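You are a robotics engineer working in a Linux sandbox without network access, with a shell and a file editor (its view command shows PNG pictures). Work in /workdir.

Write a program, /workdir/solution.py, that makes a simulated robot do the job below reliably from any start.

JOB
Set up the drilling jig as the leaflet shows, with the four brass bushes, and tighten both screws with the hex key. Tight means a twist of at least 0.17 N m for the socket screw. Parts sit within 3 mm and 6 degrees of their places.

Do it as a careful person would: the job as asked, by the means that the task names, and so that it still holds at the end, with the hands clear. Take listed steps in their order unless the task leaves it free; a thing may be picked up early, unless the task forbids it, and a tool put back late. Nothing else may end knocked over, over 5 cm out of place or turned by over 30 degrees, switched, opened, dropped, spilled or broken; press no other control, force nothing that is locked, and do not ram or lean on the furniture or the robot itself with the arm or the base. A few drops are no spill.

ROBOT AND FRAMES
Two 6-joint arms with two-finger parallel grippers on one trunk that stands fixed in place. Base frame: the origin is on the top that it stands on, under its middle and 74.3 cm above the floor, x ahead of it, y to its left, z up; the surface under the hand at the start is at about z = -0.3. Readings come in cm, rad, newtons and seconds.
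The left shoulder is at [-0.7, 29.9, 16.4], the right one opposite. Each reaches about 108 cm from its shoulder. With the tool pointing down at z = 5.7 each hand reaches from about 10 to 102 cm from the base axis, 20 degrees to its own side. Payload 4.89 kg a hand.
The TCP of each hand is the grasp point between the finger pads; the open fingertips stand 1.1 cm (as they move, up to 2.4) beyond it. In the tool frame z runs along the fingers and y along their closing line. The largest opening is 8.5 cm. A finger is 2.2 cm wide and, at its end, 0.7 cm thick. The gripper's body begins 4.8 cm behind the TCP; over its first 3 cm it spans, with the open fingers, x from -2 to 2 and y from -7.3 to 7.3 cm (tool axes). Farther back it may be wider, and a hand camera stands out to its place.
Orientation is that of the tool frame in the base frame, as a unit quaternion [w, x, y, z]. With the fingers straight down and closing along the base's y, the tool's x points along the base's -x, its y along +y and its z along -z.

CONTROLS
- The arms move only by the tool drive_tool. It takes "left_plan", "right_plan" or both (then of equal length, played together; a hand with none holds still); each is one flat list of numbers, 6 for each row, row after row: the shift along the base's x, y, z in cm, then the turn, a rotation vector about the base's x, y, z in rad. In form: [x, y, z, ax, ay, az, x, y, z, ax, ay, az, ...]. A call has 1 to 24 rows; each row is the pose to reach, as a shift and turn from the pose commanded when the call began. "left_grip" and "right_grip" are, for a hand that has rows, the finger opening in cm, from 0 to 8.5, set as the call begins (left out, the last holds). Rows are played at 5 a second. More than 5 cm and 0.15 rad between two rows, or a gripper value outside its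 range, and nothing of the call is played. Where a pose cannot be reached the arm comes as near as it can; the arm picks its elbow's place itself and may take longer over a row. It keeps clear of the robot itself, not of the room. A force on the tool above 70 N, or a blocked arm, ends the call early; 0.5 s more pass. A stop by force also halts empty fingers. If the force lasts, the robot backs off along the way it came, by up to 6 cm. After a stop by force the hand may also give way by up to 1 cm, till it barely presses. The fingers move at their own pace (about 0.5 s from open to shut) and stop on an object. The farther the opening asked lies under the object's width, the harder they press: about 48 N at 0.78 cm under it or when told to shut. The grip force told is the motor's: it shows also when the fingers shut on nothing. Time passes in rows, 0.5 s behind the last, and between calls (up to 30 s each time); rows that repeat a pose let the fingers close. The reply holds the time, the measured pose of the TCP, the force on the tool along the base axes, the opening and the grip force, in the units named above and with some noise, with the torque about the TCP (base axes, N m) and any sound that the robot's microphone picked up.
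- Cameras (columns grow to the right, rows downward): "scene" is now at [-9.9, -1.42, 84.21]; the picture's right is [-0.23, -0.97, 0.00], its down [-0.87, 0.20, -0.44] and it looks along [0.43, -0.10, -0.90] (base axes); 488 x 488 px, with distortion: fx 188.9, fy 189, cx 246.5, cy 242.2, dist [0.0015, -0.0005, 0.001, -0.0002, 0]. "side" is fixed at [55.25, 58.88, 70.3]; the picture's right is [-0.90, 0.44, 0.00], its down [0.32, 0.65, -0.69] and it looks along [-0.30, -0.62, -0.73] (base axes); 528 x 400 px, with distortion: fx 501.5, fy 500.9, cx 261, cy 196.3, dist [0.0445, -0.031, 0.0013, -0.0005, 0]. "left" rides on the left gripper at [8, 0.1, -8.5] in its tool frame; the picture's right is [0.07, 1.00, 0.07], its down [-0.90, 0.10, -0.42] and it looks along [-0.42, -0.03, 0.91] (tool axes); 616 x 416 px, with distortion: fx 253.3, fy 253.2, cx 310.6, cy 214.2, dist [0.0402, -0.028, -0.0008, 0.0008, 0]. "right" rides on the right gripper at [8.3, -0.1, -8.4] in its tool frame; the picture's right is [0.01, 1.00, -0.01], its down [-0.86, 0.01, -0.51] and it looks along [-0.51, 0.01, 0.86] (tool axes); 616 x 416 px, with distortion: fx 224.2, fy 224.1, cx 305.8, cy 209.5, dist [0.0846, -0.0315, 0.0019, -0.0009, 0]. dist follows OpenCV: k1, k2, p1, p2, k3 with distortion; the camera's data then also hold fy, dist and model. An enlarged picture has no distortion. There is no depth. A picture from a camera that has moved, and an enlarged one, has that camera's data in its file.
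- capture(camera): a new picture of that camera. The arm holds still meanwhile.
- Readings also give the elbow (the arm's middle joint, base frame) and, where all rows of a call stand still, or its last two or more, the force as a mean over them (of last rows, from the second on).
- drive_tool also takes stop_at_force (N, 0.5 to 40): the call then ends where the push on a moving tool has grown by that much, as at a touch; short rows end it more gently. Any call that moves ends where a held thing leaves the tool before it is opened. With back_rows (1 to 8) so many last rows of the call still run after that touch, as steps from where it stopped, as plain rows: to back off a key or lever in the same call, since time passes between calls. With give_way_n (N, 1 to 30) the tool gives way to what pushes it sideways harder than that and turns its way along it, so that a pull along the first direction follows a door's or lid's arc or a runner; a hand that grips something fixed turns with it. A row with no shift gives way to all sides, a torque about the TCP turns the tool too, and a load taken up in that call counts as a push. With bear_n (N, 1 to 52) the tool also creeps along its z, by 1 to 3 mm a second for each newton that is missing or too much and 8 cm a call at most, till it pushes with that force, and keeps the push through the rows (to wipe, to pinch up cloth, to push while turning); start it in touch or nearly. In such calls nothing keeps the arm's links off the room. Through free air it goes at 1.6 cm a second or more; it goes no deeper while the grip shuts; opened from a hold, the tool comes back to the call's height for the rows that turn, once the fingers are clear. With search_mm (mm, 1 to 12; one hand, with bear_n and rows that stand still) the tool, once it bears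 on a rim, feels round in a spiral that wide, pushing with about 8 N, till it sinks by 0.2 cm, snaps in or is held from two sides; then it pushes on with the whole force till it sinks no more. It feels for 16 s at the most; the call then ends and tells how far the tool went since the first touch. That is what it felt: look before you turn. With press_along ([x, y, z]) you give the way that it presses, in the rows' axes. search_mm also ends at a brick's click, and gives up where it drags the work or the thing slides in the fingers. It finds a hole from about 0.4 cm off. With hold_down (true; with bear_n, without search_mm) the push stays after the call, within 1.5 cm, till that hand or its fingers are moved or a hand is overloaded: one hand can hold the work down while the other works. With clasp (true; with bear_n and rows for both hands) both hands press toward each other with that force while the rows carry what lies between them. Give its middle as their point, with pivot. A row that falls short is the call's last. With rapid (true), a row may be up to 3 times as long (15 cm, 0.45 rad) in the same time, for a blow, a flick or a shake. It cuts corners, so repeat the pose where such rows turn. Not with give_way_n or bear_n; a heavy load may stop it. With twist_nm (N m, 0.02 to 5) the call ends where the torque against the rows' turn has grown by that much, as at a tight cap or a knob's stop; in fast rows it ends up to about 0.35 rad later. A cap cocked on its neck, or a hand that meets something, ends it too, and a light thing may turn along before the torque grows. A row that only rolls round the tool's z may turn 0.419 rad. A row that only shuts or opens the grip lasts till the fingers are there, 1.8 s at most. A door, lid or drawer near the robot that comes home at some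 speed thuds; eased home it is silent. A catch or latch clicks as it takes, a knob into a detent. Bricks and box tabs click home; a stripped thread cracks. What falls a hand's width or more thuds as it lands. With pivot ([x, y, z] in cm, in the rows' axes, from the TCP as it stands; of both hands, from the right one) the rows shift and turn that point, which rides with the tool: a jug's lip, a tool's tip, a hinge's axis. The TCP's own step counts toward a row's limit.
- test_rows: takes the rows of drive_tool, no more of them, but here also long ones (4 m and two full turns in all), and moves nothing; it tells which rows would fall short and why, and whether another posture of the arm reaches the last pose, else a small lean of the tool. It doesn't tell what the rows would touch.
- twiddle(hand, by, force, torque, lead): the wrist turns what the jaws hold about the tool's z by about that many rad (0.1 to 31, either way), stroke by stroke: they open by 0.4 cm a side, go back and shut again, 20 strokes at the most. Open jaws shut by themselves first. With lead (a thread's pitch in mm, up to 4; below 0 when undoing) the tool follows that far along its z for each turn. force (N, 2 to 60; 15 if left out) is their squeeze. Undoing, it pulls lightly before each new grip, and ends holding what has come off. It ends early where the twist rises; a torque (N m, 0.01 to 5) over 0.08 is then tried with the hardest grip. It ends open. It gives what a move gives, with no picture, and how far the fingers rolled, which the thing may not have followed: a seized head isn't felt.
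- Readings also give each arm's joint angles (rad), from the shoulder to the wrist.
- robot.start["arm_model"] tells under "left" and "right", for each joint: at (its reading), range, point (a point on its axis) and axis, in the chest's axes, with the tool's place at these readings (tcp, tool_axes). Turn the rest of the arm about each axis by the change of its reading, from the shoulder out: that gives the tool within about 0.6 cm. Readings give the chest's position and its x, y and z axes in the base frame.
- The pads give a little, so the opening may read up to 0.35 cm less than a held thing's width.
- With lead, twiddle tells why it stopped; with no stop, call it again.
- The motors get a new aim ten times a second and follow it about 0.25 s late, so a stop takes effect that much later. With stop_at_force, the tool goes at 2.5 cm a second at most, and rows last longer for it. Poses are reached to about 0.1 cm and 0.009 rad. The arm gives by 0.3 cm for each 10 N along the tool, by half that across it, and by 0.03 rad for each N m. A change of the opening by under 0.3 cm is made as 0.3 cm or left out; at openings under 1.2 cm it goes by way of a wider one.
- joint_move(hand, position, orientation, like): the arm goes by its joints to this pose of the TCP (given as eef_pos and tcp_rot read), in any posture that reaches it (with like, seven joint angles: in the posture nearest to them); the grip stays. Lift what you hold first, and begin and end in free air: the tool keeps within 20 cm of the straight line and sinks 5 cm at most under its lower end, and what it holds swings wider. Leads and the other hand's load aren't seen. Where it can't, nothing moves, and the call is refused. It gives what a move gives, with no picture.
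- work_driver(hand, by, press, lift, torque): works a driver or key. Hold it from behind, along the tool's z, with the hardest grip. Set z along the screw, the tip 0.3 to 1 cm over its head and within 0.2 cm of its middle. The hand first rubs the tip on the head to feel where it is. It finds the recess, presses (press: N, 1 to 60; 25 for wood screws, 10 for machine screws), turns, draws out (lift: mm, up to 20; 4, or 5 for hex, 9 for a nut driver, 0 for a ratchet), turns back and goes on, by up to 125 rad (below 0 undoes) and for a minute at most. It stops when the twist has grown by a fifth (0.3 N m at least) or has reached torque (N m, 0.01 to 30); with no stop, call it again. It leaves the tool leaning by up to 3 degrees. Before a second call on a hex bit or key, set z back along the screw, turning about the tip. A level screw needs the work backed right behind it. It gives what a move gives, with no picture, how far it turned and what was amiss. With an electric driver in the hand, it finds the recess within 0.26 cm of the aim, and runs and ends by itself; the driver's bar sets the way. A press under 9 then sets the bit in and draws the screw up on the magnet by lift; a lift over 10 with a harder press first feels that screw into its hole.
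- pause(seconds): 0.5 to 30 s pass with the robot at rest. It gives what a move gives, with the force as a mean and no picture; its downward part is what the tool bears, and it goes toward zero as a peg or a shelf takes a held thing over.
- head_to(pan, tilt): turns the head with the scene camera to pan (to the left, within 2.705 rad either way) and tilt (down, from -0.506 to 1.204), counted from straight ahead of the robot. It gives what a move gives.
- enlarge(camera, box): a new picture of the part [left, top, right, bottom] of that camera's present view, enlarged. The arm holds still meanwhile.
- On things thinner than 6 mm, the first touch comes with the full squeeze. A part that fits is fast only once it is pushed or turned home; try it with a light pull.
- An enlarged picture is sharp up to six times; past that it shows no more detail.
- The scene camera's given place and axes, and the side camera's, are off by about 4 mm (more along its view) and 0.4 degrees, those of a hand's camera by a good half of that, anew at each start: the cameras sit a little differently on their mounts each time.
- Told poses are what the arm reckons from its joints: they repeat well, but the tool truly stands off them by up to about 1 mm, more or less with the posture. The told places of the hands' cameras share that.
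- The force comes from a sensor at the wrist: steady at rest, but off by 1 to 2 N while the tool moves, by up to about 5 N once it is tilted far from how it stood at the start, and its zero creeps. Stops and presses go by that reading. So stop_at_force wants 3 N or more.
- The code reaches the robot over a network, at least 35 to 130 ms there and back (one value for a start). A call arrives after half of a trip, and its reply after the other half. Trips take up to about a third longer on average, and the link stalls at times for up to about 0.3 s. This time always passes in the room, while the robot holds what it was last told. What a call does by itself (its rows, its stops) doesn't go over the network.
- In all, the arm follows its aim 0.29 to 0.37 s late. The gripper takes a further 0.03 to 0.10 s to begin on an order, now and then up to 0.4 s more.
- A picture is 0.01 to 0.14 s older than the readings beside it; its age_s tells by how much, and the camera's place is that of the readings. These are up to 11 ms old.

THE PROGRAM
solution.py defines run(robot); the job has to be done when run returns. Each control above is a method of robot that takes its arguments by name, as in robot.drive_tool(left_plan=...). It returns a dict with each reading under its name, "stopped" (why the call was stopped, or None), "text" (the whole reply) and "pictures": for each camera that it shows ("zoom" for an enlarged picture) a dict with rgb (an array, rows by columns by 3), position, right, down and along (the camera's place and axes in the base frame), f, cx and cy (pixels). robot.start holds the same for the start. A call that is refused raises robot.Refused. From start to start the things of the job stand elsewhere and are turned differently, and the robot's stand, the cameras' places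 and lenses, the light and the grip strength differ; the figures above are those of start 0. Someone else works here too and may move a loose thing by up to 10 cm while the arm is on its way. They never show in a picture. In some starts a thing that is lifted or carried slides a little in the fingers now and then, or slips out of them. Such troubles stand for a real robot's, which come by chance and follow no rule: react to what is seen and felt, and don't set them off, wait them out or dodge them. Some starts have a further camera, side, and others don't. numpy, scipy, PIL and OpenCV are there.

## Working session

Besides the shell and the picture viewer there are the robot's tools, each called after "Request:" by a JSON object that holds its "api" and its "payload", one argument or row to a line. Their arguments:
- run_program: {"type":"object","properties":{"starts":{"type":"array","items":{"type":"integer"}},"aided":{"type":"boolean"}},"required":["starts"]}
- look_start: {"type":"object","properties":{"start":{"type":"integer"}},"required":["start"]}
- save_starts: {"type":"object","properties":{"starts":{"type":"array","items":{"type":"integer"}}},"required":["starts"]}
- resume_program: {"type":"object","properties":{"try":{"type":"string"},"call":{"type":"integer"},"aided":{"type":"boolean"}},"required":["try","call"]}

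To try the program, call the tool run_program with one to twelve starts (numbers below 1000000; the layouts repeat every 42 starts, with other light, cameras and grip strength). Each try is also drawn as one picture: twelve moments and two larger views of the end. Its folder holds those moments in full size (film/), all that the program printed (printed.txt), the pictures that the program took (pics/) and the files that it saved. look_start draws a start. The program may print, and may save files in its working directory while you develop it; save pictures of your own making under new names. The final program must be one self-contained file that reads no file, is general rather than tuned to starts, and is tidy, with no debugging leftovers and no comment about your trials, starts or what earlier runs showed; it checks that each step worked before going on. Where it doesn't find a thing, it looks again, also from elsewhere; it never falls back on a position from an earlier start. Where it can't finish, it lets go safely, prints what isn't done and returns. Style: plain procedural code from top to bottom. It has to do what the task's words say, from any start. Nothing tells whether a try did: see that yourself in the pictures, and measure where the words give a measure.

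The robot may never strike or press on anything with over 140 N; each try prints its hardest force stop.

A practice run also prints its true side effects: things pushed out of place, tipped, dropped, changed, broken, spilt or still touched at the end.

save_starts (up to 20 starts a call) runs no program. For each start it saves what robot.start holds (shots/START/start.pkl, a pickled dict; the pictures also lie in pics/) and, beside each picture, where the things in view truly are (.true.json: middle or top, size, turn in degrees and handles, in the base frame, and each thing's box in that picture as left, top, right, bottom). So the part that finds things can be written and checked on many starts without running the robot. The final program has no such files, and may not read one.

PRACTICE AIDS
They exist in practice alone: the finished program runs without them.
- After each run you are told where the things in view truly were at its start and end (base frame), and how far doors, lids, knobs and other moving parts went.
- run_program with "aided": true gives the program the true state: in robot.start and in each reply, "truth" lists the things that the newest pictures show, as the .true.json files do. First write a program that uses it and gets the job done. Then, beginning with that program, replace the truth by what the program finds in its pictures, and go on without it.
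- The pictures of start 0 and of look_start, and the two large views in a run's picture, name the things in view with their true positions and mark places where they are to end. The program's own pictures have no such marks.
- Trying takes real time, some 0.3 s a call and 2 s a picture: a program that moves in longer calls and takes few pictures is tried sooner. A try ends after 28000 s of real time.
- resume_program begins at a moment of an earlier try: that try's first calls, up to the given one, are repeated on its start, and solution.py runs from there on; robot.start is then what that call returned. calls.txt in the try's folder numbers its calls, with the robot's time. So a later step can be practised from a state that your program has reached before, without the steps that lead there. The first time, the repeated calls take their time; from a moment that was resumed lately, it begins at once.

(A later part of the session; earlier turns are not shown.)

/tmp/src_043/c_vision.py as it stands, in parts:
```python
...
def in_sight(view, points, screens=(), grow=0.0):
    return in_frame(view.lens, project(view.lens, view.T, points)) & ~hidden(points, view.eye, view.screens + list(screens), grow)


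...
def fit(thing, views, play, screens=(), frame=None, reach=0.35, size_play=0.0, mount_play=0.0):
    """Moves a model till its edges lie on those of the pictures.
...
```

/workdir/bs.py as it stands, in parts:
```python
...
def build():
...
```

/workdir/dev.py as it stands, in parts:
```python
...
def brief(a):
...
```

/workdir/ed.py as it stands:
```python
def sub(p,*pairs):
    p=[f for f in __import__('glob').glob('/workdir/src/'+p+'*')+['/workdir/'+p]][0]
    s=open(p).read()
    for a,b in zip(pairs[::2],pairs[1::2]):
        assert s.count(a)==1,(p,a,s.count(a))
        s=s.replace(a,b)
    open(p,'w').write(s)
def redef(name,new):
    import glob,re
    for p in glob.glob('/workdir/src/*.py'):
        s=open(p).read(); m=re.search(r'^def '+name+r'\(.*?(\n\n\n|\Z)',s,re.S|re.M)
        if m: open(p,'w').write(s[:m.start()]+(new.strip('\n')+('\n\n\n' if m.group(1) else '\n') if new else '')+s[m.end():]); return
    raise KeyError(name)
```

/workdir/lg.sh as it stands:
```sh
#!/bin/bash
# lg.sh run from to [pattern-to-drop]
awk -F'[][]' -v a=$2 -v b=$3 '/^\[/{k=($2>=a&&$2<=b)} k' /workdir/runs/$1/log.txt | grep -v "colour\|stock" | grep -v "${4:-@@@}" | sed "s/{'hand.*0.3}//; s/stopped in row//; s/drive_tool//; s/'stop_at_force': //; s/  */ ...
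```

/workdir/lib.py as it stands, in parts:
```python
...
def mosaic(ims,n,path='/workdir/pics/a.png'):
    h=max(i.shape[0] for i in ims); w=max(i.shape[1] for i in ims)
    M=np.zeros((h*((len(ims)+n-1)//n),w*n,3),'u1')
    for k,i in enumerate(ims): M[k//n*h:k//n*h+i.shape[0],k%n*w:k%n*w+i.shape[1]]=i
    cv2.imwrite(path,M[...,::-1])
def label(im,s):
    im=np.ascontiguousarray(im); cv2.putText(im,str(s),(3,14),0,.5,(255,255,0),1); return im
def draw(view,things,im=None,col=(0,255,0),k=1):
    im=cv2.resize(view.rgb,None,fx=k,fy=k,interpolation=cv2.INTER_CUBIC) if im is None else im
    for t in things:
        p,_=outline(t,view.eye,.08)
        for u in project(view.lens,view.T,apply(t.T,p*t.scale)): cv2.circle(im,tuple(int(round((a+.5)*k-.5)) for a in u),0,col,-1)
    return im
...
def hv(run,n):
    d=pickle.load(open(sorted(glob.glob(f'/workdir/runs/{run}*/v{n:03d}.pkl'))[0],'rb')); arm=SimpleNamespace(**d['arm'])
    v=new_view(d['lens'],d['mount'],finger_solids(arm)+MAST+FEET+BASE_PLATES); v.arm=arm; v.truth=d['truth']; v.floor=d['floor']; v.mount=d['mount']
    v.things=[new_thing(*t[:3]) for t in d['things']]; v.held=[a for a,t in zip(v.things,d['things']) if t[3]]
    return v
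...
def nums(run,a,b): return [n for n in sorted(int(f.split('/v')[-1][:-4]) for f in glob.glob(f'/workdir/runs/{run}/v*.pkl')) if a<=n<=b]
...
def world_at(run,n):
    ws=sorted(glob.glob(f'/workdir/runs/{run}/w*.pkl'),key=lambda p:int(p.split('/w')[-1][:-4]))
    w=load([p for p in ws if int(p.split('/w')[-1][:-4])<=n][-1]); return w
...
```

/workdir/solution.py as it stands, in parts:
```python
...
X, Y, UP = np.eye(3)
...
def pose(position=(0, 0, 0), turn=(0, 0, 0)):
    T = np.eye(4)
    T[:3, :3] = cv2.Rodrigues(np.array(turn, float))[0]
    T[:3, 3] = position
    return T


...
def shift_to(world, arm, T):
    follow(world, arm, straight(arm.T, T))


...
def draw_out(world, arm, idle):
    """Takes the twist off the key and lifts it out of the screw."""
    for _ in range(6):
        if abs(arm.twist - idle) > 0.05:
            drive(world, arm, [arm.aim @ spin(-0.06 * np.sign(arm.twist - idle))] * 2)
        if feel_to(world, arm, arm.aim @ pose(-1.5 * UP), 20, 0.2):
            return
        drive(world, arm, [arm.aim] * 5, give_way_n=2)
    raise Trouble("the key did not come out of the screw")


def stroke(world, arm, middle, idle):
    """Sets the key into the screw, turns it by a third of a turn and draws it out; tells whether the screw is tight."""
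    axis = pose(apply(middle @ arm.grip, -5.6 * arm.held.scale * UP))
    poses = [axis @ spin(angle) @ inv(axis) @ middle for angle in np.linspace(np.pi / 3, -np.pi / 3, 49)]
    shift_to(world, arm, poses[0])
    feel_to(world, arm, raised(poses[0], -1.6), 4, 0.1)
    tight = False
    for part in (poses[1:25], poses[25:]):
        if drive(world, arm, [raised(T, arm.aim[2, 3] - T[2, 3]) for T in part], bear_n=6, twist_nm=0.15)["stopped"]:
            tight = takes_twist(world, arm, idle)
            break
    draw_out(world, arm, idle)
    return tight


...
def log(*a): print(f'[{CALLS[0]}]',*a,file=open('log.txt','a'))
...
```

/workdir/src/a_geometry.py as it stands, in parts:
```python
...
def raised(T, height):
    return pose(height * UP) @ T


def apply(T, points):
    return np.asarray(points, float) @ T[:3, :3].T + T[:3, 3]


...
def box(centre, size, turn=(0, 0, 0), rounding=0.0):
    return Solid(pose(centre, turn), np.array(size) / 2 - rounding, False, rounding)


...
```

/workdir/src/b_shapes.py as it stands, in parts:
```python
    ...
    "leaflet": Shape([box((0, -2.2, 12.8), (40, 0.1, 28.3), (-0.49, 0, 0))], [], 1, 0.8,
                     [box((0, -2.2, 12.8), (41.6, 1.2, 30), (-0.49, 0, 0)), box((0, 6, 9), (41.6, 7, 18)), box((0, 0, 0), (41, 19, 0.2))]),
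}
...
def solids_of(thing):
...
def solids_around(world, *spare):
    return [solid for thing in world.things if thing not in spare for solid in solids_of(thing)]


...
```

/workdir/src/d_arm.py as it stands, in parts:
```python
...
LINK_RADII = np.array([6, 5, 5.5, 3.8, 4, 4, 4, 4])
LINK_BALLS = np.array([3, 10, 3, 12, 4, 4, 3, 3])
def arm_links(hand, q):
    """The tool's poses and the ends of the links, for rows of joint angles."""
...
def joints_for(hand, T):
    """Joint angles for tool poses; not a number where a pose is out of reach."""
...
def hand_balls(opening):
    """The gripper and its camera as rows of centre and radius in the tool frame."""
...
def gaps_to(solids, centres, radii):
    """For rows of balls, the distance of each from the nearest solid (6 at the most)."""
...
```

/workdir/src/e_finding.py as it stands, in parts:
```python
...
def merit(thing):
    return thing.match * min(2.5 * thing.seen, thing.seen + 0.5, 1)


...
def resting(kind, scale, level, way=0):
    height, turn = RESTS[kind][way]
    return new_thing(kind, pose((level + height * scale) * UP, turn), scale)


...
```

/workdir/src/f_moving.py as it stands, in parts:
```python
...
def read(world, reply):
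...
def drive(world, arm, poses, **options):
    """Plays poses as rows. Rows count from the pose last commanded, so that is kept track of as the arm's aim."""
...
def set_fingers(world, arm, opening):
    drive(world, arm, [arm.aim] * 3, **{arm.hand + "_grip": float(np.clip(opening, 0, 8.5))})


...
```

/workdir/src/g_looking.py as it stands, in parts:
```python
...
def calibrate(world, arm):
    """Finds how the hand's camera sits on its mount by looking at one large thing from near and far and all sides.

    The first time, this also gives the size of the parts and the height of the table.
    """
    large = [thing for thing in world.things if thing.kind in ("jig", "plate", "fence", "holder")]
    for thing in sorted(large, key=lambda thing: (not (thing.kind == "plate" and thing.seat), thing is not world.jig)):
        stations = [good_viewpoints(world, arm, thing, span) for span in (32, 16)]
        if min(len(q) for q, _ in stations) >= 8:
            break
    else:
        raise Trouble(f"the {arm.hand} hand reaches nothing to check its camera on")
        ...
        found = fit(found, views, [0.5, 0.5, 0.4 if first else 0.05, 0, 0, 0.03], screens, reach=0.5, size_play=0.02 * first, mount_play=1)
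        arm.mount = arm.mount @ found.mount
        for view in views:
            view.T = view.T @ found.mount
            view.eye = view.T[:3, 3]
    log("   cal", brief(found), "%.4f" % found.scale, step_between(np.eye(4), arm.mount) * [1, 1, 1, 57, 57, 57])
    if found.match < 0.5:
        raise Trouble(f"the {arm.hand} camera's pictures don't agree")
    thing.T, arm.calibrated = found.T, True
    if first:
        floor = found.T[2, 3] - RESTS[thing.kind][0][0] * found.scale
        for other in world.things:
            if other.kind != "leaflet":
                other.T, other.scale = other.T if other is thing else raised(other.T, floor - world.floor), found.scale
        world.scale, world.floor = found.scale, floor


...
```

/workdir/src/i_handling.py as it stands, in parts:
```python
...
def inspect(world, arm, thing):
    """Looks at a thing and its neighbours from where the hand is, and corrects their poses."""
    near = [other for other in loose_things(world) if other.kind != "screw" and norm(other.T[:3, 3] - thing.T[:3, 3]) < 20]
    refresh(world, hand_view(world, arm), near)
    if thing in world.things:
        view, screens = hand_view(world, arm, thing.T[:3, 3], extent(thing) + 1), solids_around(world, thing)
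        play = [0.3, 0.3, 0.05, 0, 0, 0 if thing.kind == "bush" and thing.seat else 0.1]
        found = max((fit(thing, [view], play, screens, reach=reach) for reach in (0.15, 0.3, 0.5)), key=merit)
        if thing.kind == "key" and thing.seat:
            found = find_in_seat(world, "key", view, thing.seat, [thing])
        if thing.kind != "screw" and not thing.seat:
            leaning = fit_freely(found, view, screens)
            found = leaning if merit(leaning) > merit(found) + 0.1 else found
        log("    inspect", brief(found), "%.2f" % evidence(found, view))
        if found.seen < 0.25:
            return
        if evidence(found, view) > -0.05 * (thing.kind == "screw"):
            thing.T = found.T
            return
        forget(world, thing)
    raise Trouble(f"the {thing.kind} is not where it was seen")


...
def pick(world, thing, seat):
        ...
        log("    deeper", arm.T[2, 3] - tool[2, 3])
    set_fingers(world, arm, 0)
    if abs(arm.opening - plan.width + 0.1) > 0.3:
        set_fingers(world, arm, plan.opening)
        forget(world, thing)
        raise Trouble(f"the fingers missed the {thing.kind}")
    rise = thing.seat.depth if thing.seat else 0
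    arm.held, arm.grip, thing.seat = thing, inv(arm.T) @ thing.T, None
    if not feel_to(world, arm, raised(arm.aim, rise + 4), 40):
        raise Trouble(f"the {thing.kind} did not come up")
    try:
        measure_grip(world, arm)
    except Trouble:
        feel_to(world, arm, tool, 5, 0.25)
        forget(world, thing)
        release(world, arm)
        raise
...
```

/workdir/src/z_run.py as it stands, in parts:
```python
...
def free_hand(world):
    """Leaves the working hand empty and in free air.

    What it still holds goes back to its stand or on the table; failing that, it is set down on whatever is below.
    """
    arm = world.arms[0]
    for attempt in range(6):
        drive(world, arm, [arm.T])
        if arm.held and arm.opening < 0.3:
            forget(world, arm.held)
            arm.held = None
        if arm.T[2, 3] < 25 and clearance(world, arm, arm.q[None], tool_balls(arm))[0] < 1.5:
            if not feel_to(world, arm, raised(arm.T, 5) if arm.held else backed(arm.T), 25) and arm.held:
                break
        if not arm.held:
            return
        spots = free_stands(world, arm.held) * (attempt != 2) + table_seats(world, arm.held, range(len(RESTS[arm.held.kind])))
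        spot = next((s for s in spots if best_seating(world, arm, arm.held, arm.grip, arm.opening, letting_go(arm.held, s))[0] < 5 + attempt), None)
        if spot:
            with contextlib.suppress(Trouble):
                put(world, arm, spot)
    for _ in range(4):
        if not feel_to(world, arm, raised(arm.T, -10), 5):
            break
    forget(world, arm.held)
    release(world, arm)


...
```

View /workdir/pics/a.png

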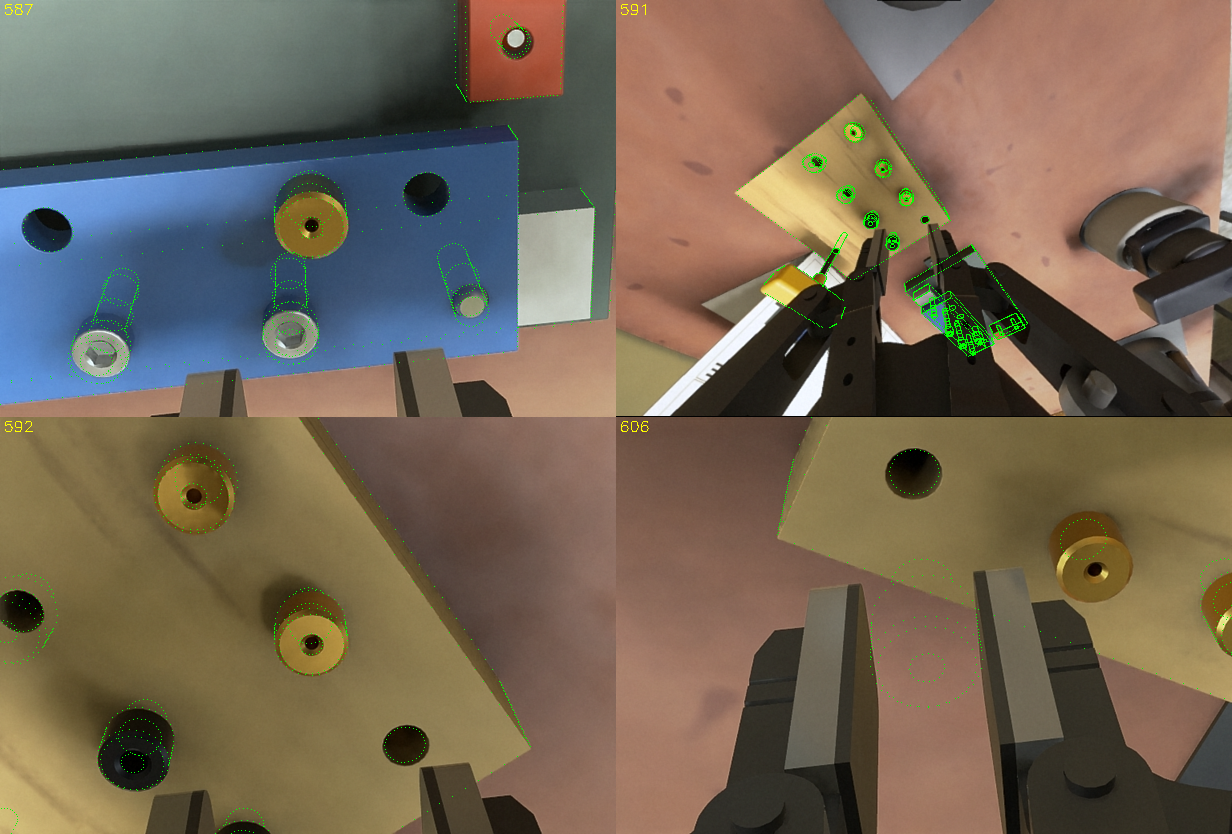

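```bash
cd /workdir && python3 - <<'E'
exec(open('ed.py').read())
sub('z_','''        drive(world, arm, [arm.T])
        if arm.held and arm.opening < 0.3:''','''        drive(world, arm, [arm.T])
        if arm.held:
            set_fingers(world, arm, 0)
        if arm.held and arm.opening < 0.3:''')
sub('i_','raised(arm.aim, rise + 4), 40):','raised(arm.aim, rise + 4), 40, 0.3):')
E
cat >> lib.py <<'E'

def ends(prefix,cols=4,k=.5):
    ims=[]
    for d in sorted(glob.glob(f'/workdir/runs/{prefix}*')):
        run=d.split('/')[-1]; best=None
        for n in nums(run,0,9999)[-7:]:
            v=hv(run,n); p=[t for t in v.things if t.kind=='plate'][0]
            s=in_sight(v,apply(p.T,np.array([(x,y,1.5) for x in np.arange(-7,8) for y in (-1.7,1.2)]))).mean()+n*1e-5
            if not best or s>best[0]: best=s,v
        ims.append(label(cv2.resize(best[1].rgb,None,fx=k,fy=k,interpolation=cv2.INTER_AREA),run))
    mosaic(ims,cols)
E
python3 -c "
exec(open('lib.py').read())
ends('047')"; W=230 ./lg.sh 047_start31 262 482 "measure_grip\|  off" | head -40
```

```text
[265] sight [np.int64(94), np.int64(95), np.int64(93)]
[273] tip [-0.11 -0.01 8.78] [36.42 6.85 14.58] 0.01
[274] * work_driver t 431.7 the bit has found no recess {'turned': 0.0} [36.77, 7.23, 14.15] F [-0.6, -0.3, 0.9] M [0.1, -0.09, 0.01] 6.95
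[289] sight [np.int64(100), np.int64(107), np.int64(105)]
[297] tip [-0.01 0.01 9.1 ] [36.43 6.82 14.92] 0.02
[300] * {4} t 455.6 8 (left hand): touch {} [36.38, 6.77, 14.45] F [-0.5, -0.4, 0.6] M [0.08, -0.05, 0.01] 7.0
[301] * {'bear_n': 6, 'twist_nm': 0.15} t 461.1 {} [36.48, 6.76, 13.94] F [-1.3, 0.3, 5.6] M [0.1, 0.02, 0.03] 7.0
[302] * {'bear_n': 6, 'twist_nm': 0.15} t 466.7 {} [36.51, 6.9, 13.92] F [0.1, -0.6, 4.9] M [0.1, -0.15, 0.02] 7.0
[306] * {4} t 477.3 13 (left hand): touch {} [36.5, 6.81, 13.93] F [0.4, 0.0, 0.5] M [0.13, 0.03, 0.02] 7.0
[307] * {'bear_n': 6, 'twist_nm': 0.15} t 482.8 {} [36.5, 6.77, 13.91] F [0.1, 1.8, 4.8] M [0.18, -0.19, 0.01] 7.0
[308] * {'bear_n': 6, 'twist_nm': 0.15} t 488.3 {} [36.45, 6.81, 13.89] F [1.7, 0.5, 7.0] M [0.1, -0.18, 0.03] 7.0
[312] * {4} t 499.2 15 (left hand): touch {} [36.48, 6.82, 13.9] F [0.0, -1.0, 0.7] M [0.11, -0.07, 0.02] 7.0
[313] * {'bear_n': 6, 'twist_nm': 0.15} t 504.8 {} [36.4, 6.79, 13.87] F [1.2, -0.1, 4.7] M [0.06, -0.13, 0.02] 7.0
[314] * {'bear_n': 6, 'twist_nm': 0.15} t 510.3 {} [36.5, 6.78, 13.87] F [-0.3, -0.5, 7.1] M [-0.02, -0.03, 0.02] 7.0
[318] * {4} t 521.4 15 (left hand): touch {} [36.42, 6.81, 13.88] F [-0.2, -1.0, 0.6] M [-0.02, -0.07, 0.01] 7.0
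[319] * {'bear_n': 6, 'twist_nm': 0.15} t 526.9 {} [36.39, 6.82, 13.86] F [-0.9, -2.0, 4.8] M [-0.04, 0.04, 0.02] 7.0
[320] * {'bear_n': 6, 'twist_nm': 0.15} t 532.4 {} [36.45, 6.82, 13.84] F [-0.8, -1.7, 5.3] M [-0.07, 0.12, 0.03] 7.0
[324] * {4} t 543.3 14 (left hand): touch {} [36.49, 6.8, 13.82] F [0.5, -0.3, 0.3] M [0.04, -0.13, 0.02] 7.0
[325] * {'bear_n': 6, 'twist_nm': 0.15} t 548.8 {} [36.41, 6.81, 13.78] F [0.3, -1.9, 6.6] M [0.02, -0.15, 0.02] 7.0
[326] * {'bear_n': 6, 'twist_nm': 0.15} t 554.3 {} [36.45, 6.77, 13.76] F [0.3, -0.9, 4.7] M [-0.04, -0.1, 0.01] 7.0
[330] * {4} t 564.6 11 (left hand): touch {} [36.47, 6.92, 14.23] F [-0.1, -0.8, 0.4] M [0.14, -0.04, 0.02] 7.0
[331] * {'bear_n': 6, 'twist_nm': 0.15} t 570.1 {} [36.46, 6.84, 14.15] F [0.3, 0.0, 4.8] M [0.14, -0.03, 0.01] 7.0
[332] * {'bear_n': 6, 'twist_nm': 0.15} t 575.6 {} [36.45, 6.82, 14.13] F [-0.4, 0.3, 8.0] M [0.19, -0.04, 0.02] 7.0
[345] sight [np.int64(97), np.int64(95), np.int64(96)]
[353] tip [-0.09 0.03 9.09] [36.42 6.86 14.88] 0.01
[354] * work_driver t 653.1 the bit has found no recess {'turned': 0.0} [36.55, 7.17, 14.68] F [-1.2, -0.4, 0.0] M [0.06, -0.17, 0.01] 7.0
[367] sight [np.int64(100), np.int64(102), np.int64(101)]
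[375] tip [-0.07 -0. 9.56] [36.41 6.83 15.37] 0.0
[378] * {4} t 675.5 10 (left hand): touch {} [36.42, 6.8, 14.68] F [-0.5, -0.3, 0.0] M [0.07, -0.09, 0.0] 7.0
[379] * {'bear_n': 6, 'twist_nm': 0.15} t 681.0 {} [36.39, 6.75, 14.19] F [1.1, -2.2, 1.7] M [-0.05, -0.27, 0.01] 7.0
[380] * {'bear_n': 6, 'twist_nm': 0.15} t 686.5 {} [36.38, 6.86, 14.17] F [-0.6, -3.2, 4.9] M [-0.18, -0.06, 0.02] 7.0
[384] * {4} t 695.3 4 (left hand): touch {} [36.41, 6.83, 15.44] F [-1.0, -0.3, -0.2] M [0.06, -0.14, -0.01] 7.0
[385] * {'bear_n': 6, 'twist_nm': 0.15} t 700.8 {} [36.37, 6.77, 15.43] F [-1.6, 0.4, 7.2] M [0.11, 0.04, 0.02] 7.0
[386] * {'bear_n': 6, 'twist_nm': 0.15} t 706.3 {} [36.47, 6.93, 15.44] F [-1.8, -0.2, 4.9] M [0.1, -0.03, 0.01] 7.0
[390] * {4} t 715.3 5 (left hand): touch {} [36.41, 6.7, 15.43] F [-0.8, 0.4, 0.0] M [-0.01, -0.15, 0.0] 7.0
[391] * {'bear_n': 6, 'twist_nm': 0.15} t 720.8 {} [36.47, 6.89, 15.42] F [-1.8, -0.2, 4.8] M [0.11, -0.06, 0.01] 7.0
[392] * {'bear_n': 6, 'twist_nm': 0.15} t 726.3 {} [36.46, 6.79, 15.43] F [-0.8, 0.6, 4.1] M [0.09, -0.13, 0.0] 7.0
[396] * {4} t 735.2 4 (left hand): touch {} [36.4, 6.82, 15.44] F [-0.5, 0.0, 0.4] M [0.03, -0.08, 0.01] 7.0
[397] * {'bear_n': 6, 'twist_nm': 0.15} t 740.7 {} [36.44, 6.78, 15.43] F [-1.9, -0.6, 7.4] M [0.02, 0.04, 0.02] 7.0
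[398] * {'bear_n': 6, 'twist_nm': 0.15} t 746.2 {} [36.39, 6.89, 15.43] F [-0.7, 0.6, 6.9] M [0.18, -0.07, 0.02] 7.0
```

View /workdir/pics/a.png

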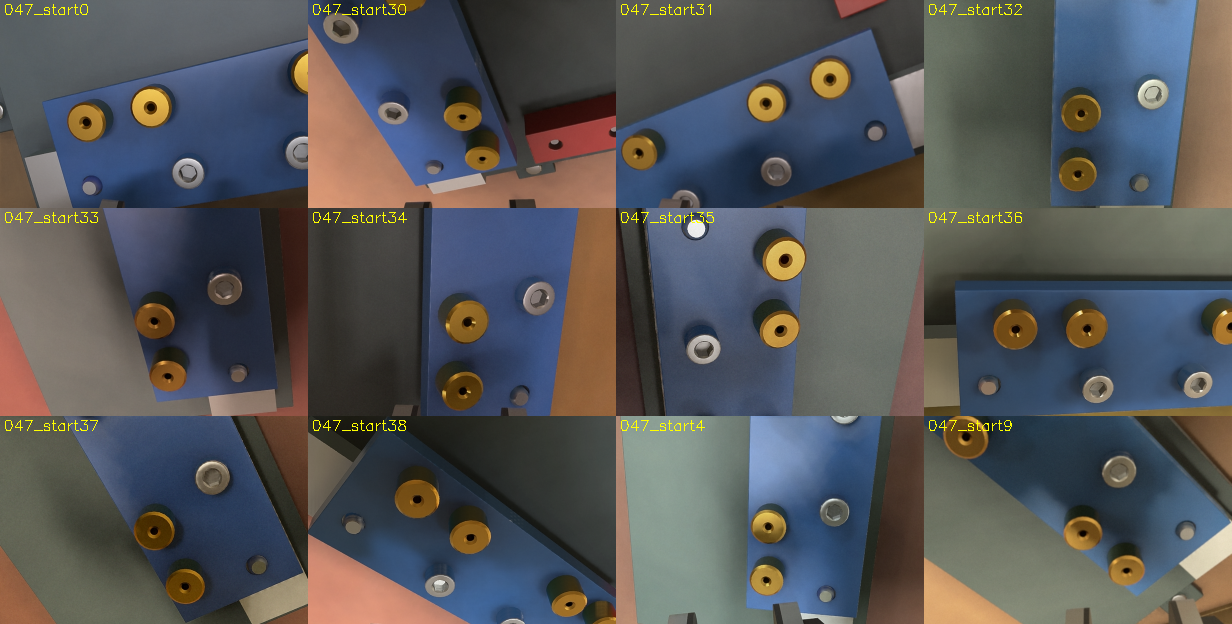

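```bash
cd /workdir && for r in 047_start31 047_start34 047_start38 047_start4 047_start36 047_start0; do echo "# $r"; grep -a "tip\|work_driver\|'stop_at_force': \(4\|20\)}\|twist \|TROUBLE the key" runs/$r/log.txt | awk '/tip/{s=1} s' | python3 -c "
import sys,re
o=[]
for l in sys.stdin:
    if ' tip ' in l: o.append('\n  tip'+re.search(r'tip +\[(.*?)\]',l)[1].split()[-1])
    elif 'work_driver' in l: o.append('WD'+('NO' if 'recess' in l else 'T' if 'twist has' in l else '')+re.search(r\"turned': ([-0-9.]*)\",l)[1][:4])
    elif \"': 4}\" in l: o.append(re.search(r', ([-0-9.]*)\] F',l)[1])
    elif \"': 20}\" in l: o.append('JAM')
    elif '  twist ' in l: o.append('TIGHT')
    elif l.split()[1]=='TROUBLE': o.append('!')
print(' '.join(o).replace('\n  ','| '))
"; done
```

```text
# 047_start31
| tip8.78 WDNO0.0 | tip9.1 14.45 13.93 13.9 13.88 13.82 14.23 | tip9.09 WDNO0.0 | tip9.56 14.68 15.44 15.43 15.44 15.43 15.42 | tip10.28 WDNO1.22 | tip10.3 15.4 15.38 15.74 TIGHT ! | tip8.79 WD8.77 | tip8.75 WDT6.72 TIGHT
# 047_start34
| tip9.26 WDNO0.0 | tip9.27 14.77 14.57 14.69 14.64 14.61 14.09 | tip9.24 WDNO0.0 | tip9.23 14.52 14.0 14.28 14.31 14.35 14.23 TIGHT | tip9.27 WDNO0.0 | tip9.23 14.57 14.2 14.16 14.1 14.48 14.53 | tip9.23 WD3.66 | tip9.23 WD3.66 | tip9.22 WD3.99 | tip9.24 WDNO0.0 | tip9.23 14.4 13.86 14.31 TIGHT
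# 047_start38
| tip8.99 WD1.58 | tip9.36 WDNO0.0 | tip10.31 15.51 15.41 14.99 15.85 15.8 15.32 ! | tip8.74 WDT3.77 TIGHT | tip8.8 WDNO0.0 | tip9.24 14.47 14.46 14.4 14.45 14.37 14.29 | tip9.26 WDT7.69 TIGHT
# 047_start4
| tip8.58 WD6.47 | tip8.57 WDT2.28 TIGHT | tip8.81 WDNO0.0 | tip9.1 14.1 14.06 13.66 13.95 13.6 13.93 | tip9.09 WDT1.34 TIGHT
# 047_start36
| tip8.74 WD11.9 | tip8.71 WDT4.27 TIGHT | tip8.72 WDNO2.11 | tip8.74 13.63 13.71 13.67 13.63 13.6 13.58 | tip8.67 WDT1.23 TIGHT
# 047_start0
| tip8.89 WD10.1 | tip8.85 WDT2.81 TIGHT | tip8.86 WD8.06 | tip8.86 WDNO6.10 | tip8.85 13.64 TIGHT
```

```bash
cd /workdir && python3 - <<'E'
exec(open('ed.py').read())
sub('z_','''    shift_to(world, arm, poses[0])
''','''    shift_to(world, arm, raised(poses[0], 1.2))
''','arm.aim @ pose(-1.5 * UP), 20, 0.2','arm.aim @ pose(-2 * UP), 20, 0.2')
E
cat > build.sh <<'E'
#!/bin/bash
# usage: build.sh [extra files] ; with no argument builds the final program (log lines stripped)
cd /workdir
if [ $# = 0 ]; then cat src/*.py | grep -v '^ *log(' > solution.py; else cat src/*.py "$@" > solution.py; fi
python3 -c "import ast;ast.parse(open('solution.py').read())"
E
./build.sh; python3 -m pyflakes solution.py 2>&1 | head; awk 'length>140' solution.py | wc -l; awk '{print length}' solution.py | sort -n | tail -1; for r in 32 37; do W=200 ./lg.sh 047_start$r 84 100 | head -12; done;  W=330 ./lg.sh 047_start36 205 219 | head; W=200 ./lg.sh 047_start38 136 164 | head -22
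```

```text
python3.13: No module named pyflakes
19
150
[84] * {'bear_n': 12, 'search_mm': 3, 'press_along': [0, 0, -1]} t 133.5 5 (right hand): it sank and bears again, or is held from two sides {'the right tool went since the first touch': [0.21, -0.05, 
[85] * {10} t 134.9 3 (right hand): touch {} [34.26, -53.98, 4.24] F [-2.7, -2.4, 4.8] M [0.22, -0.2, -0.16] 2.97
[85] gap 0.13760282368113597
[85] gap end 0.13760282368113597
[89] confirm <fence [ 34.3 -53.53 1.98] yaw -90.7 tilt 0.0 m0.99 s0.91> [ 0.17 -0.03 0.14 0. 0. 0. ]
[89] put right seat(jig,[ 34.13 -53.5 1.85]) -> None
[89] install fence seat(jig,[ 34.13 -53.5 1.85]) -> <fence [ 34.3 -53.53 1.98] yaw -90.7 tilt 0.0 m0.93 s1.00>
[89] == install stop
[89] grasp <stop [ 39.3 -49.12 0.41] yaw 171.9 tilt 0.0 m0.97 s0.98> plan(right 2.89 4.09 zin[ 0. 0.3 -0.96])
[95] find stop [ 39.3 -49.12 0.41] [12 12] [<stop [ 39.3 -49.12 0.41] yaw 171.9 tilt 0.0 m0.97 s0.98>] -> [<stop [ 38.8 -48.51 0.4 ] yaw 171.8 tilt 0.0 m1.00 s1.00>]
[96] inspect <stop [ 38.88 -48.47 0.17] yaw 171.6 tilt 6.9 m0.90 s1.00> 0.30
[96] grasp <stop [ 38.88 -48.47 0.17] yaw 171.6 tilt 6.9 m0.97 s0.98> None
[85] confirm <fence [ 27.68 -58.67 2.02] yaw -95.2 tilt 0.0 m1.00 s0.90> [ 0.06 0.05 -0.02 0. 0. 0. ]
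[85] put right seat(jig,[ 27.62 -58.72 2.04]) -> None
[85] install fence seat(jig,[ 27.62 -58.72 2.04]) -> <fence [ 27.68 -58.67 2.02] yaw -95.2 tilt 0.0 m0.89 s1.00>
[85] == install stop
[85] grasp <stop [ 36.65 -49.99 0.36] yaw -138.1 tilt 0.0 m0.96 s1.00> plan(right 0.96 2.58 zin[ 0. -0.43 -0.9 ])
[89] find stop [ 36.65 -49.99 0.36] [12 12] [<stop [ 36.65 -49.99 0.36] yaw -138.1 tilt 0.0 m0.96 s1.00>] -> [<stop [ 35.89 -49.88 0.36] yaw 40.9 tilt 0.0 m1.00 s1.00>]
[90] inspect <stop [ 36. -49.83 -0.03] yaw -139.0 tilt 7.3 m0.83 s1.00> 0.23
[90] grasp <stop [ 36. -49.83 -0.03] yaw -139.0 tilt 7.3 m0.96 s1.00> None
[90] pick <stop [ 36. -49.83 -0.03] yaw -139.0 tilt 7.3 m0.96 s1.00> seat(jig,[ 21.18 -50.45 2.14]) TROUBLE there is no way to grasp the stop
[90] install stop seat(jig,[ 21.18 -50.45 2.14]) TROUBLE there is no way to grasp the stop
[90] TROUBLE there is no way to grasp the stop
[91] free_hand -> None
[211] cal <plate [35.83 -4.54 3.41] yaw -89.6 tilt 0.0 m0.97 s0.84> 0.9683 [-0.08 -0.08 0.04 0.17 0.12 0.34]
[216] inspect <screw [ 25.09 -44.16 0.28] yaw -166.6 tilt 84.2 m0.71 s1.00> 0.64
[217] pick <screw [ 25.09 -44.16 0.28] yaw -166.6 tilt 84.2 m0.65 s1.00> seat(table,[ 38. -46.59 0.29]) TROUBLE left hand would fall short: row 3 (row 3: the arm would meet the robot's body; short by 1.0 cm and 0.0 rad; no clear posture reaches the last pose from here; it does with the tool turned by [-0.262, -
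[217] install screw seat(plate,[37. -6.66 3.12]) TROUBLE left hand would fall short: row 3 (row 3: the arm would meet the robot's body; short by 1.0 cm and 0.0 rad; no clear posture reaches the last pose from here; it does with the tool turned by [-0.262, -
[217] TROUBLE left hand would fall short: row 3 (row 3: the arm would meet the robot's body; short by 1.0 cm and 0.0 rad; no clear posture reaches the last pose from here; it does with the tool turned by [-0.262, -0.07, 0.0] rad about the base axes)
[219] free_hand -> None
[136] confirm <plate [30.08 2.42 3.53] yaw -96.5 tilt 0.0 m0.97 s0.90> [ 0.03 -0.01 0. 0. 0. 0. ]
[136] put right seat(jig,[30.04 2.43 3.53]) -> None
[136] install plate seat(jig,[30.04 2.43 3.53]) -> <plate [30.08 2.42 3.53] yaw -96.5 tilt 0.0 m0.97 s1.00>
[136] == install screw
[139] find screw [39.62 -6.35 0.39] [3 3] [<screw [39.62 -6.35 0.39] yaw -23.7 tilt 84.2 m0.62 s1.00>] -> [<screw [39.08 -5.62 0.4 ] yaw -25.5 tilt 84.2 m0.57 s1.00>]
[139] examine <screw [39.08 -5.62 0.4 ] yaw -25.5 tilt 84.2 m0.62 s1.00> -> <screw [39.08 -5.62 0.4 ] yaw -25.5 tilt 84.2 m0.62 s1.00>
[139] grasp <screw [39.08 -5.62 0.4 ] yaw -25.5 tilt 84.2 m0.62 s1.00> plan(right 1.05 3.49 zin[ 0.85 -0. -0.52])
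[144] inspect <screw [39.07 -5.62 0.38] yaw -24.7 tilt 84.2 m0.64 s1.00> 0.62
[147] * {6} t 208.5 11 (right hand): touch {} [41.22, -6.54, 3.59] F [-0.9, 0.6, 0.7] M [-0.15, -0.18, -0.01] 2.68
[147] pick <screw [39.07 -5.62 0.38] yaw -24.7 tilt 84.2 m0.62 s1.00> seat(plate,[31.46 4.39 3.24]) TROUBLE the fingers met something beside the screw
[147] install screw seat(plate,[31.46 4.39 3.24]) TROUBLE the fingers met something beside the screw
[147] TROUBLE the fingers met something beside the screw
[149] free_hand -> None
[152] find screw [39.07 -5.62 0.38] [3 3] [<screw [39.07 -5.62 0.38] yaw -24.7 tilt 84.2 m0.62 s1.00>] -> [<screw [39.05 -5.65 0.4 ] yaw -26.0 tilt 84.2 m0.63 s1.00>]
[152] examine <screw [39.05 -5.65 0.4 ] yaw -26.0 tilt 84.2 m0.62 s1.00> -> <screw [39.05 -5.65 0.4 ] yaw -26.0 tilt 84.2 m0.62 s1.00>
[155] find screw [39.05 -5.65 0.4 ] [3 3] [<screw [39.05 -5.65 0.4 ] yaw -26.0 tilt 84.2 m0.62 s1.00>] -> [<screw [39.04 -5.64 0.4 ] yaw -25.6 tilt 84.2 m0.61 s1.00>]
[155] examine <screw [39.04 -5.64 0.4 ] yaw -25.8 tilt 84.2 m0.62 s1.00> -> <screw [39.04 -5.64 0.4 ] yaw -25.8 tilt 84.2 m0.62 s1.00>
[155] better_place <screw [39.04 -5.64 0.4 ] yaw -25.8 tilt 84.2 m0.62 s1.00> seat(plate,[31.46 4.39 3.24]) 4.34 -> None
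[155] grasp <screw [39.04 -5.64 0.4 ] yaw -25.8 tilt 84.2 m0.62 s1.00> plan(right 3.43 5.87 zin[ 0.85 0. -0.52])
[160] inspect <screw [39.05 -5.59 0.39] yaw -24.9 tilt 84.2 m0.66 s1.00> 0.62
[163] * {6} t 255.1 11 (right hand): touch {} [41.18, -6.54, 3.58] F [-0.9, 0.4, -0.3] M [-0.08, -0.15, -0.02] 2.68
[163] pick <screw [39.05 -5.59 0.39] yaw -24.9 tilt 84.2 m0.62 s1.00> seat(plate,[31.46 4.39 3.24]) TROUBLE the fingers met something beside the screw
```

```bash
cd /workdir && cat > t.py <<'E'
exec(open('lib.py').read())
ims=[]
for run,n in (('047_start32',96),('047_start37',90)):
    v=hv(run,n); s=[t for t in v.things if t.kind=='stop'][0]; scr=[x for t in v.things if t is not s for x in solids_of(t)]
    fs=[fit(s,[v],[0.3,0.3,0.05,0,0,.1],scr,reach=r) for r in (.15,.3,.5)]; print([brief(f) for f in fs],s.scale,[(t['centre'],t['size']) for t in v.truth if t['name']=='side stop'])
    f=fit(s,[v],[0.3,0.3,0.5,0,0,.1],scr,reach=.3); print(brief(f))
    ims.append(draw(v,[max(fs,key=merit)]))
v=hv('047_start38',143); ims.append(draw(v,v.things))
w=world_at('047_start38',143); a=[a for a in w.arms if a.hand=='right'][0]; T=v.arm.T.copy(); T[:3,3]=[41.2,-6.54,3.58]
q=joints_for('right',T); T_,ends=arm_links('right',q); b=hand_balls(2.68)
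c=apply(T,b[:,:3])[None]
for t in w.things: print(t.kind,'%.2f'%gaps_to(solids_of(t),c,b[:,3]).min(),end=' ')
print(T,[brief(t) for t in w.things if t.kind=='leaflet'],[t for t in v.truth if t['name']=='leaflet'])
mosaic(ims,2)
E
python3 t.py
```

```text
['<stop [ 38.78 -48.46   0.34] yaw 171.6 tilt 0.0 m0.71 s1.00>', '<stop [ 38.78 -48.46   0.33] yaw 171.6 tilt 0.0 m0.71 s1.00>', '<stop [ 38.78 -48.46   0.32] yaw 171.7 tilt 0.0 m0.69 s1.00>'] 0.9253126661220417 [([38.8, -48.6, 0.4], [2.0, 5.2, 1.5])]
<stop [ 38.79 -48.45   0.07] yaw 171.6 tilt 0.0 m0.91 s1.00>
['<stop [ 35.93 -49.86   0.33] yaw -138.4 tilt 0.0 m0.62 s1.00>', '<stop [ 35.95 -49.84   0.33] yaw -139.2 tilt 0.0 m0.62 s1.00>', '<stop [ 35.96 -49.85   0.32] yaw -139.1 tilt 0.0 m0.59 s1.00>'] 0.9566839590576197 [([36.0, -49.9, 0.4], [2.1, 5.4, 1.5])]
<stop [ 35.94 -49.87   0.02] yaw -139.1 tilt 0.0 m0.69 s1.00>
leaflet 6.00 leaflet 1.94 jig 6.00 holder 6.00 key 6.00 plate 6.00 fence 6.00 stop 6.00 screw 0.39 screw 6.00 bush 6.00 bush 6.00 bush 6.00 bush 6.00 other bush 6.00 other bush 6.00 [[-0.81  0.43 -0.39 41.2 ]
 [ 0.39  0.9   0.18 -6.54]
 [ 0.43 -0.   -0.9   3.58]
 [ 0.    0.    0.    1.  ]] ['<leaflet [66.63 67.36 -0.4 ] yaw -97.3 tilt 0.0 m0.98 s0.77>', '<leaflet [56.74  5.97 -0.4 ] yaw -95.1 tilt 0.0 m0.98 s1.00>'] [{'name': 'leaflet', 'centre': [55.4, 6.6, 13.2], 'size': [42.0, 19.3, 26.5], 'yaw': -94.0, 'tilt': 0, 'foot_top_z': [-0.1, 26.5]}]
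```

View /workdir/pics/a.png

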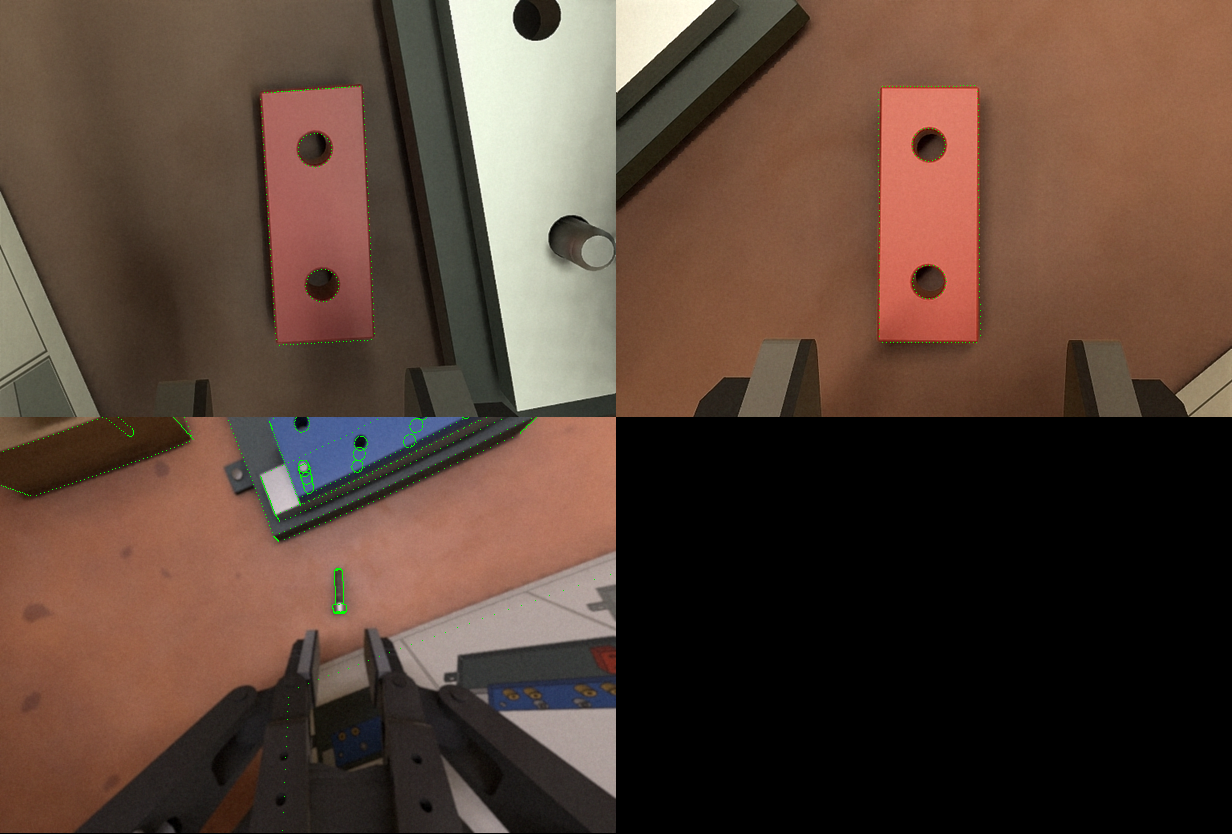

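```bash
cd /workdir && python3 - <<'E'
exec(open('ed.py').read())
sub('i_','''            found = leaning if merit(leaning) > merit(found) + 0.1 else found
''','''            if leaning.T[2, 3] < resting(thing.kind, thing.scale, world.floor).T[2, 3]:
                leaning.T = found.T
            found = leaning if merit(leaning) > merit(found) + 0.1 else found
''')
E
cat > t.py <<'E'
exec(open('lib.py').read())
for d in sorted(glob.glob('runs/04[27]*')):
    run=d[5:]; w=world_at(run,100); v=hv(run,nums(run,0,100)[0])
    for t in v.truth:
        if t['name']=='leaflet':
            L=min((l for l in w.things if l.kind=='leaflet'),key=lambda l:norm(l.T[:2,3]-t['centre'][:2]))
            print(run[9:],'%.2f'%L.scale,apply(inv(L.T),t['centre'])[:2],t['size'],'%.1f'%(np.degrees(np.arctan2(L.T[1,0],L.T[0,0]))-t['yaw']),'floor %.2f'%w.floor,'jigshift',(w.jig.T[:3,3]-world_at(run,30).jig.T[:3,3]))
w=world_at('047_start38',143); v=hv('047_start38',143); T=v.arm.T.copy(); T[:3,3]=[41.2,-6.54,3.58]
q=joints_for('right',T); T_,ends=arm_links('right',q)
links=np.concatenate([np.linspace(ends[:,k,0],ends[:,k,1],n,axis=1) for k,n in enumerate(LINK_BALLS)],1)
print(gaps_to(solids_around(w),links,np.repeat(LINK_RADII,LINK_BALLS))[0,-14:])
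E
python3 t.py
```

```text
16 1.04 [ 0.69 -0.34] [41.3, 18.9, 26.1] -0.5 floor -0.24 jigshift [ 0.39 -0.42  0.25]
18 1.09 [-0.43 -0.37] [42.6, 19.5, 26.9] 0.4 floor -0.08 jigshift [-0.17  0.33  0.26]
19 1.02 [0.1  0.17] [40.1, 18.4, 25.3] -0.5 floor -0.06 jigshift [0.35 0.14 0.32]
20 1.07 [ 0.37 -0.97] [42.4, 19.5, 26.8] 0.2 floor -0.56 jigshift [-0.3  -0.28 -0.16]
21 1.08 [0.54 0.58] [42.7, 19.6, 27.0] 0.5 floor -0.58 jigshift [ 0.65 -0.49 -0.11]
22 1.07 [ 0.   -0.56] [42.5, 19.5, 26.8] -0.4 floor -1.02 jigshift [ 0.03 -0.11 -0.58]
23 1.04 [-0.75 -1.25] [40.9, 18.8, 25.8] -0.0 floor -0.52 jigshift [-0.41  0.9  -0.19]
24 1.04 [-0.9 -0.7] [41.7, 19.1, 26.3] -0.0 floor -0.12 jigshift [-0.35  1.03  0.31]
25 1.06 [-0.34 -0.03] [41.8, 19.2, 26.4] -0.1 floor -0.52 jigshift [ 0.08  0.55 -0.1 ]
26 1.03 [ 0.2  -0.58] [40.6, 18.6, 25.6] -0.3 floor -0.58 jigshift [ 0.01  0.11 -0.15]
27 1.04 [-0.34 -0.81] [40.9, 18.8, 25.9] -0.7 floor -0.05 jigshift [0.38 0.33 0.36]
28 1.01 [ 0.36 -0.24] [40.1, 18.4, 25.3] -0.6 floor -0.03 jigshift [ 0.37 -0.37  0.45]
0 1.03 [ 0.06 -1.54] [40.1, 18.4, 25.3] -0.0 floor -0.19 jigshift [-0.53 -0.32  0.21]
30 1.04 [0.5 0.1] [41.7, 19.1, 26.3] -0.7 floor -0.88 jigshift [ 0.26 -0.38 -0.58]
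31 1.00 [ 0.5  -0.28] [39.1, 17.9, 24.7] -0.7 floor -0.06 jigshift [ 0.17 -0.32  0.31]
32 1.03 [-0.93 -1.06] [40.0, 18.3, 25.3] 0.1 floor -0.34 jigshift [-0.56  0.62 -0.09]
33 1.07 [-0.47 -0.21] [41.9, 19.2, 26.5] 0.4 floor -0.16 jigshift [0.   1.05 0.16]
34 1.08 [0.15 0.54] [43.2, 19.8, 27.3] -0.8 floor -0.50 jigshift [ 1.13 -0.1  -0.04]
35 1.05 [1.23 0.71] [41.5, 19.0, 26.2] -0.6 floor -0.72 jigshift [ 1.   -0.55 -0.32]
36 1.01 [-0.71  0.32] [40.3, 18.5, 25.4] -0.8 floor -0.20 jigshift [0.52 0.67 0.22]
37 1.06 [-0.35 -0.87] [42.0, 19.3, 26.5] -0.7 floor -0.40 jigshift [-0.78  0.01  0.06]
38 1.07 [-0.51 -1.39] [42.0, 19.3, 26.5] -1.1 floor -0.10 jigshift [-0.64  0.54  0.28]
4 1.01 [ 0.11 -0.59] [39.4, 18.1, 24.9] -0.6 floor -0.17 jigshift [-0.13  0.35  0.23]
9 1.11 [-0.3  -0.65] [43.5, 20.0, 27.5] -0.2 floor -0.73 jigshift [ 0.3   0.36 -0.33]
[6.   6.   6.   6.   6.   6.   5.81 2.19 3.24 2.96 2.68 2.54 2.3  2.06]
```

```bash
cd /workdir && python3 - <<'E'
exec(open('ed.py').read())
sub('g_','''    thing.T, arm.calibrated = found.T, True
    if first:''','''    if first:''',
'''        for other in world.things:
            if other.kind != "leaflet":
                other.T, other.scale = other.T if other is thing else raised(other.T, floor - world.floor), found.scale
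        world.scale, world.floor = found.scale, floor
''','''        error = pose(np.r_[(found.T - thing.T)[:2, 3] * (thing is world.jig), floor - world.floor])
        for other in world.things:
            other.T, other.scale = error @ other.T, other.scale if other.kind == "leaflet" else found.scale
        world.scale, world.floor = found.scale, floor
    thing.T, arm.calibrated = found.T, True
''','''this also gives the size of the parts and the height of the table.''','''this also gives the size of the parts, the height of the table and the scene camera's error.''')
sub('b_','[box((0, -2.2, 12.8), (41.6, 1.2, 30), (-0.49, 0, 0)), box((0, 6, 9), (41.6, 7, 18)), box((0, 0, 0), (41, 19, 0.2))]',
'[box((0, -2.7, 12.8), (41.6, 1.6, 30), (-0.49, 0, 0)), box((0, 6, 9), (41.6, 7, 18)), box((0, 0, 0), (41, 19, 0.2))]')
E
./build.sh dev.py
```

```text
(no output)
```

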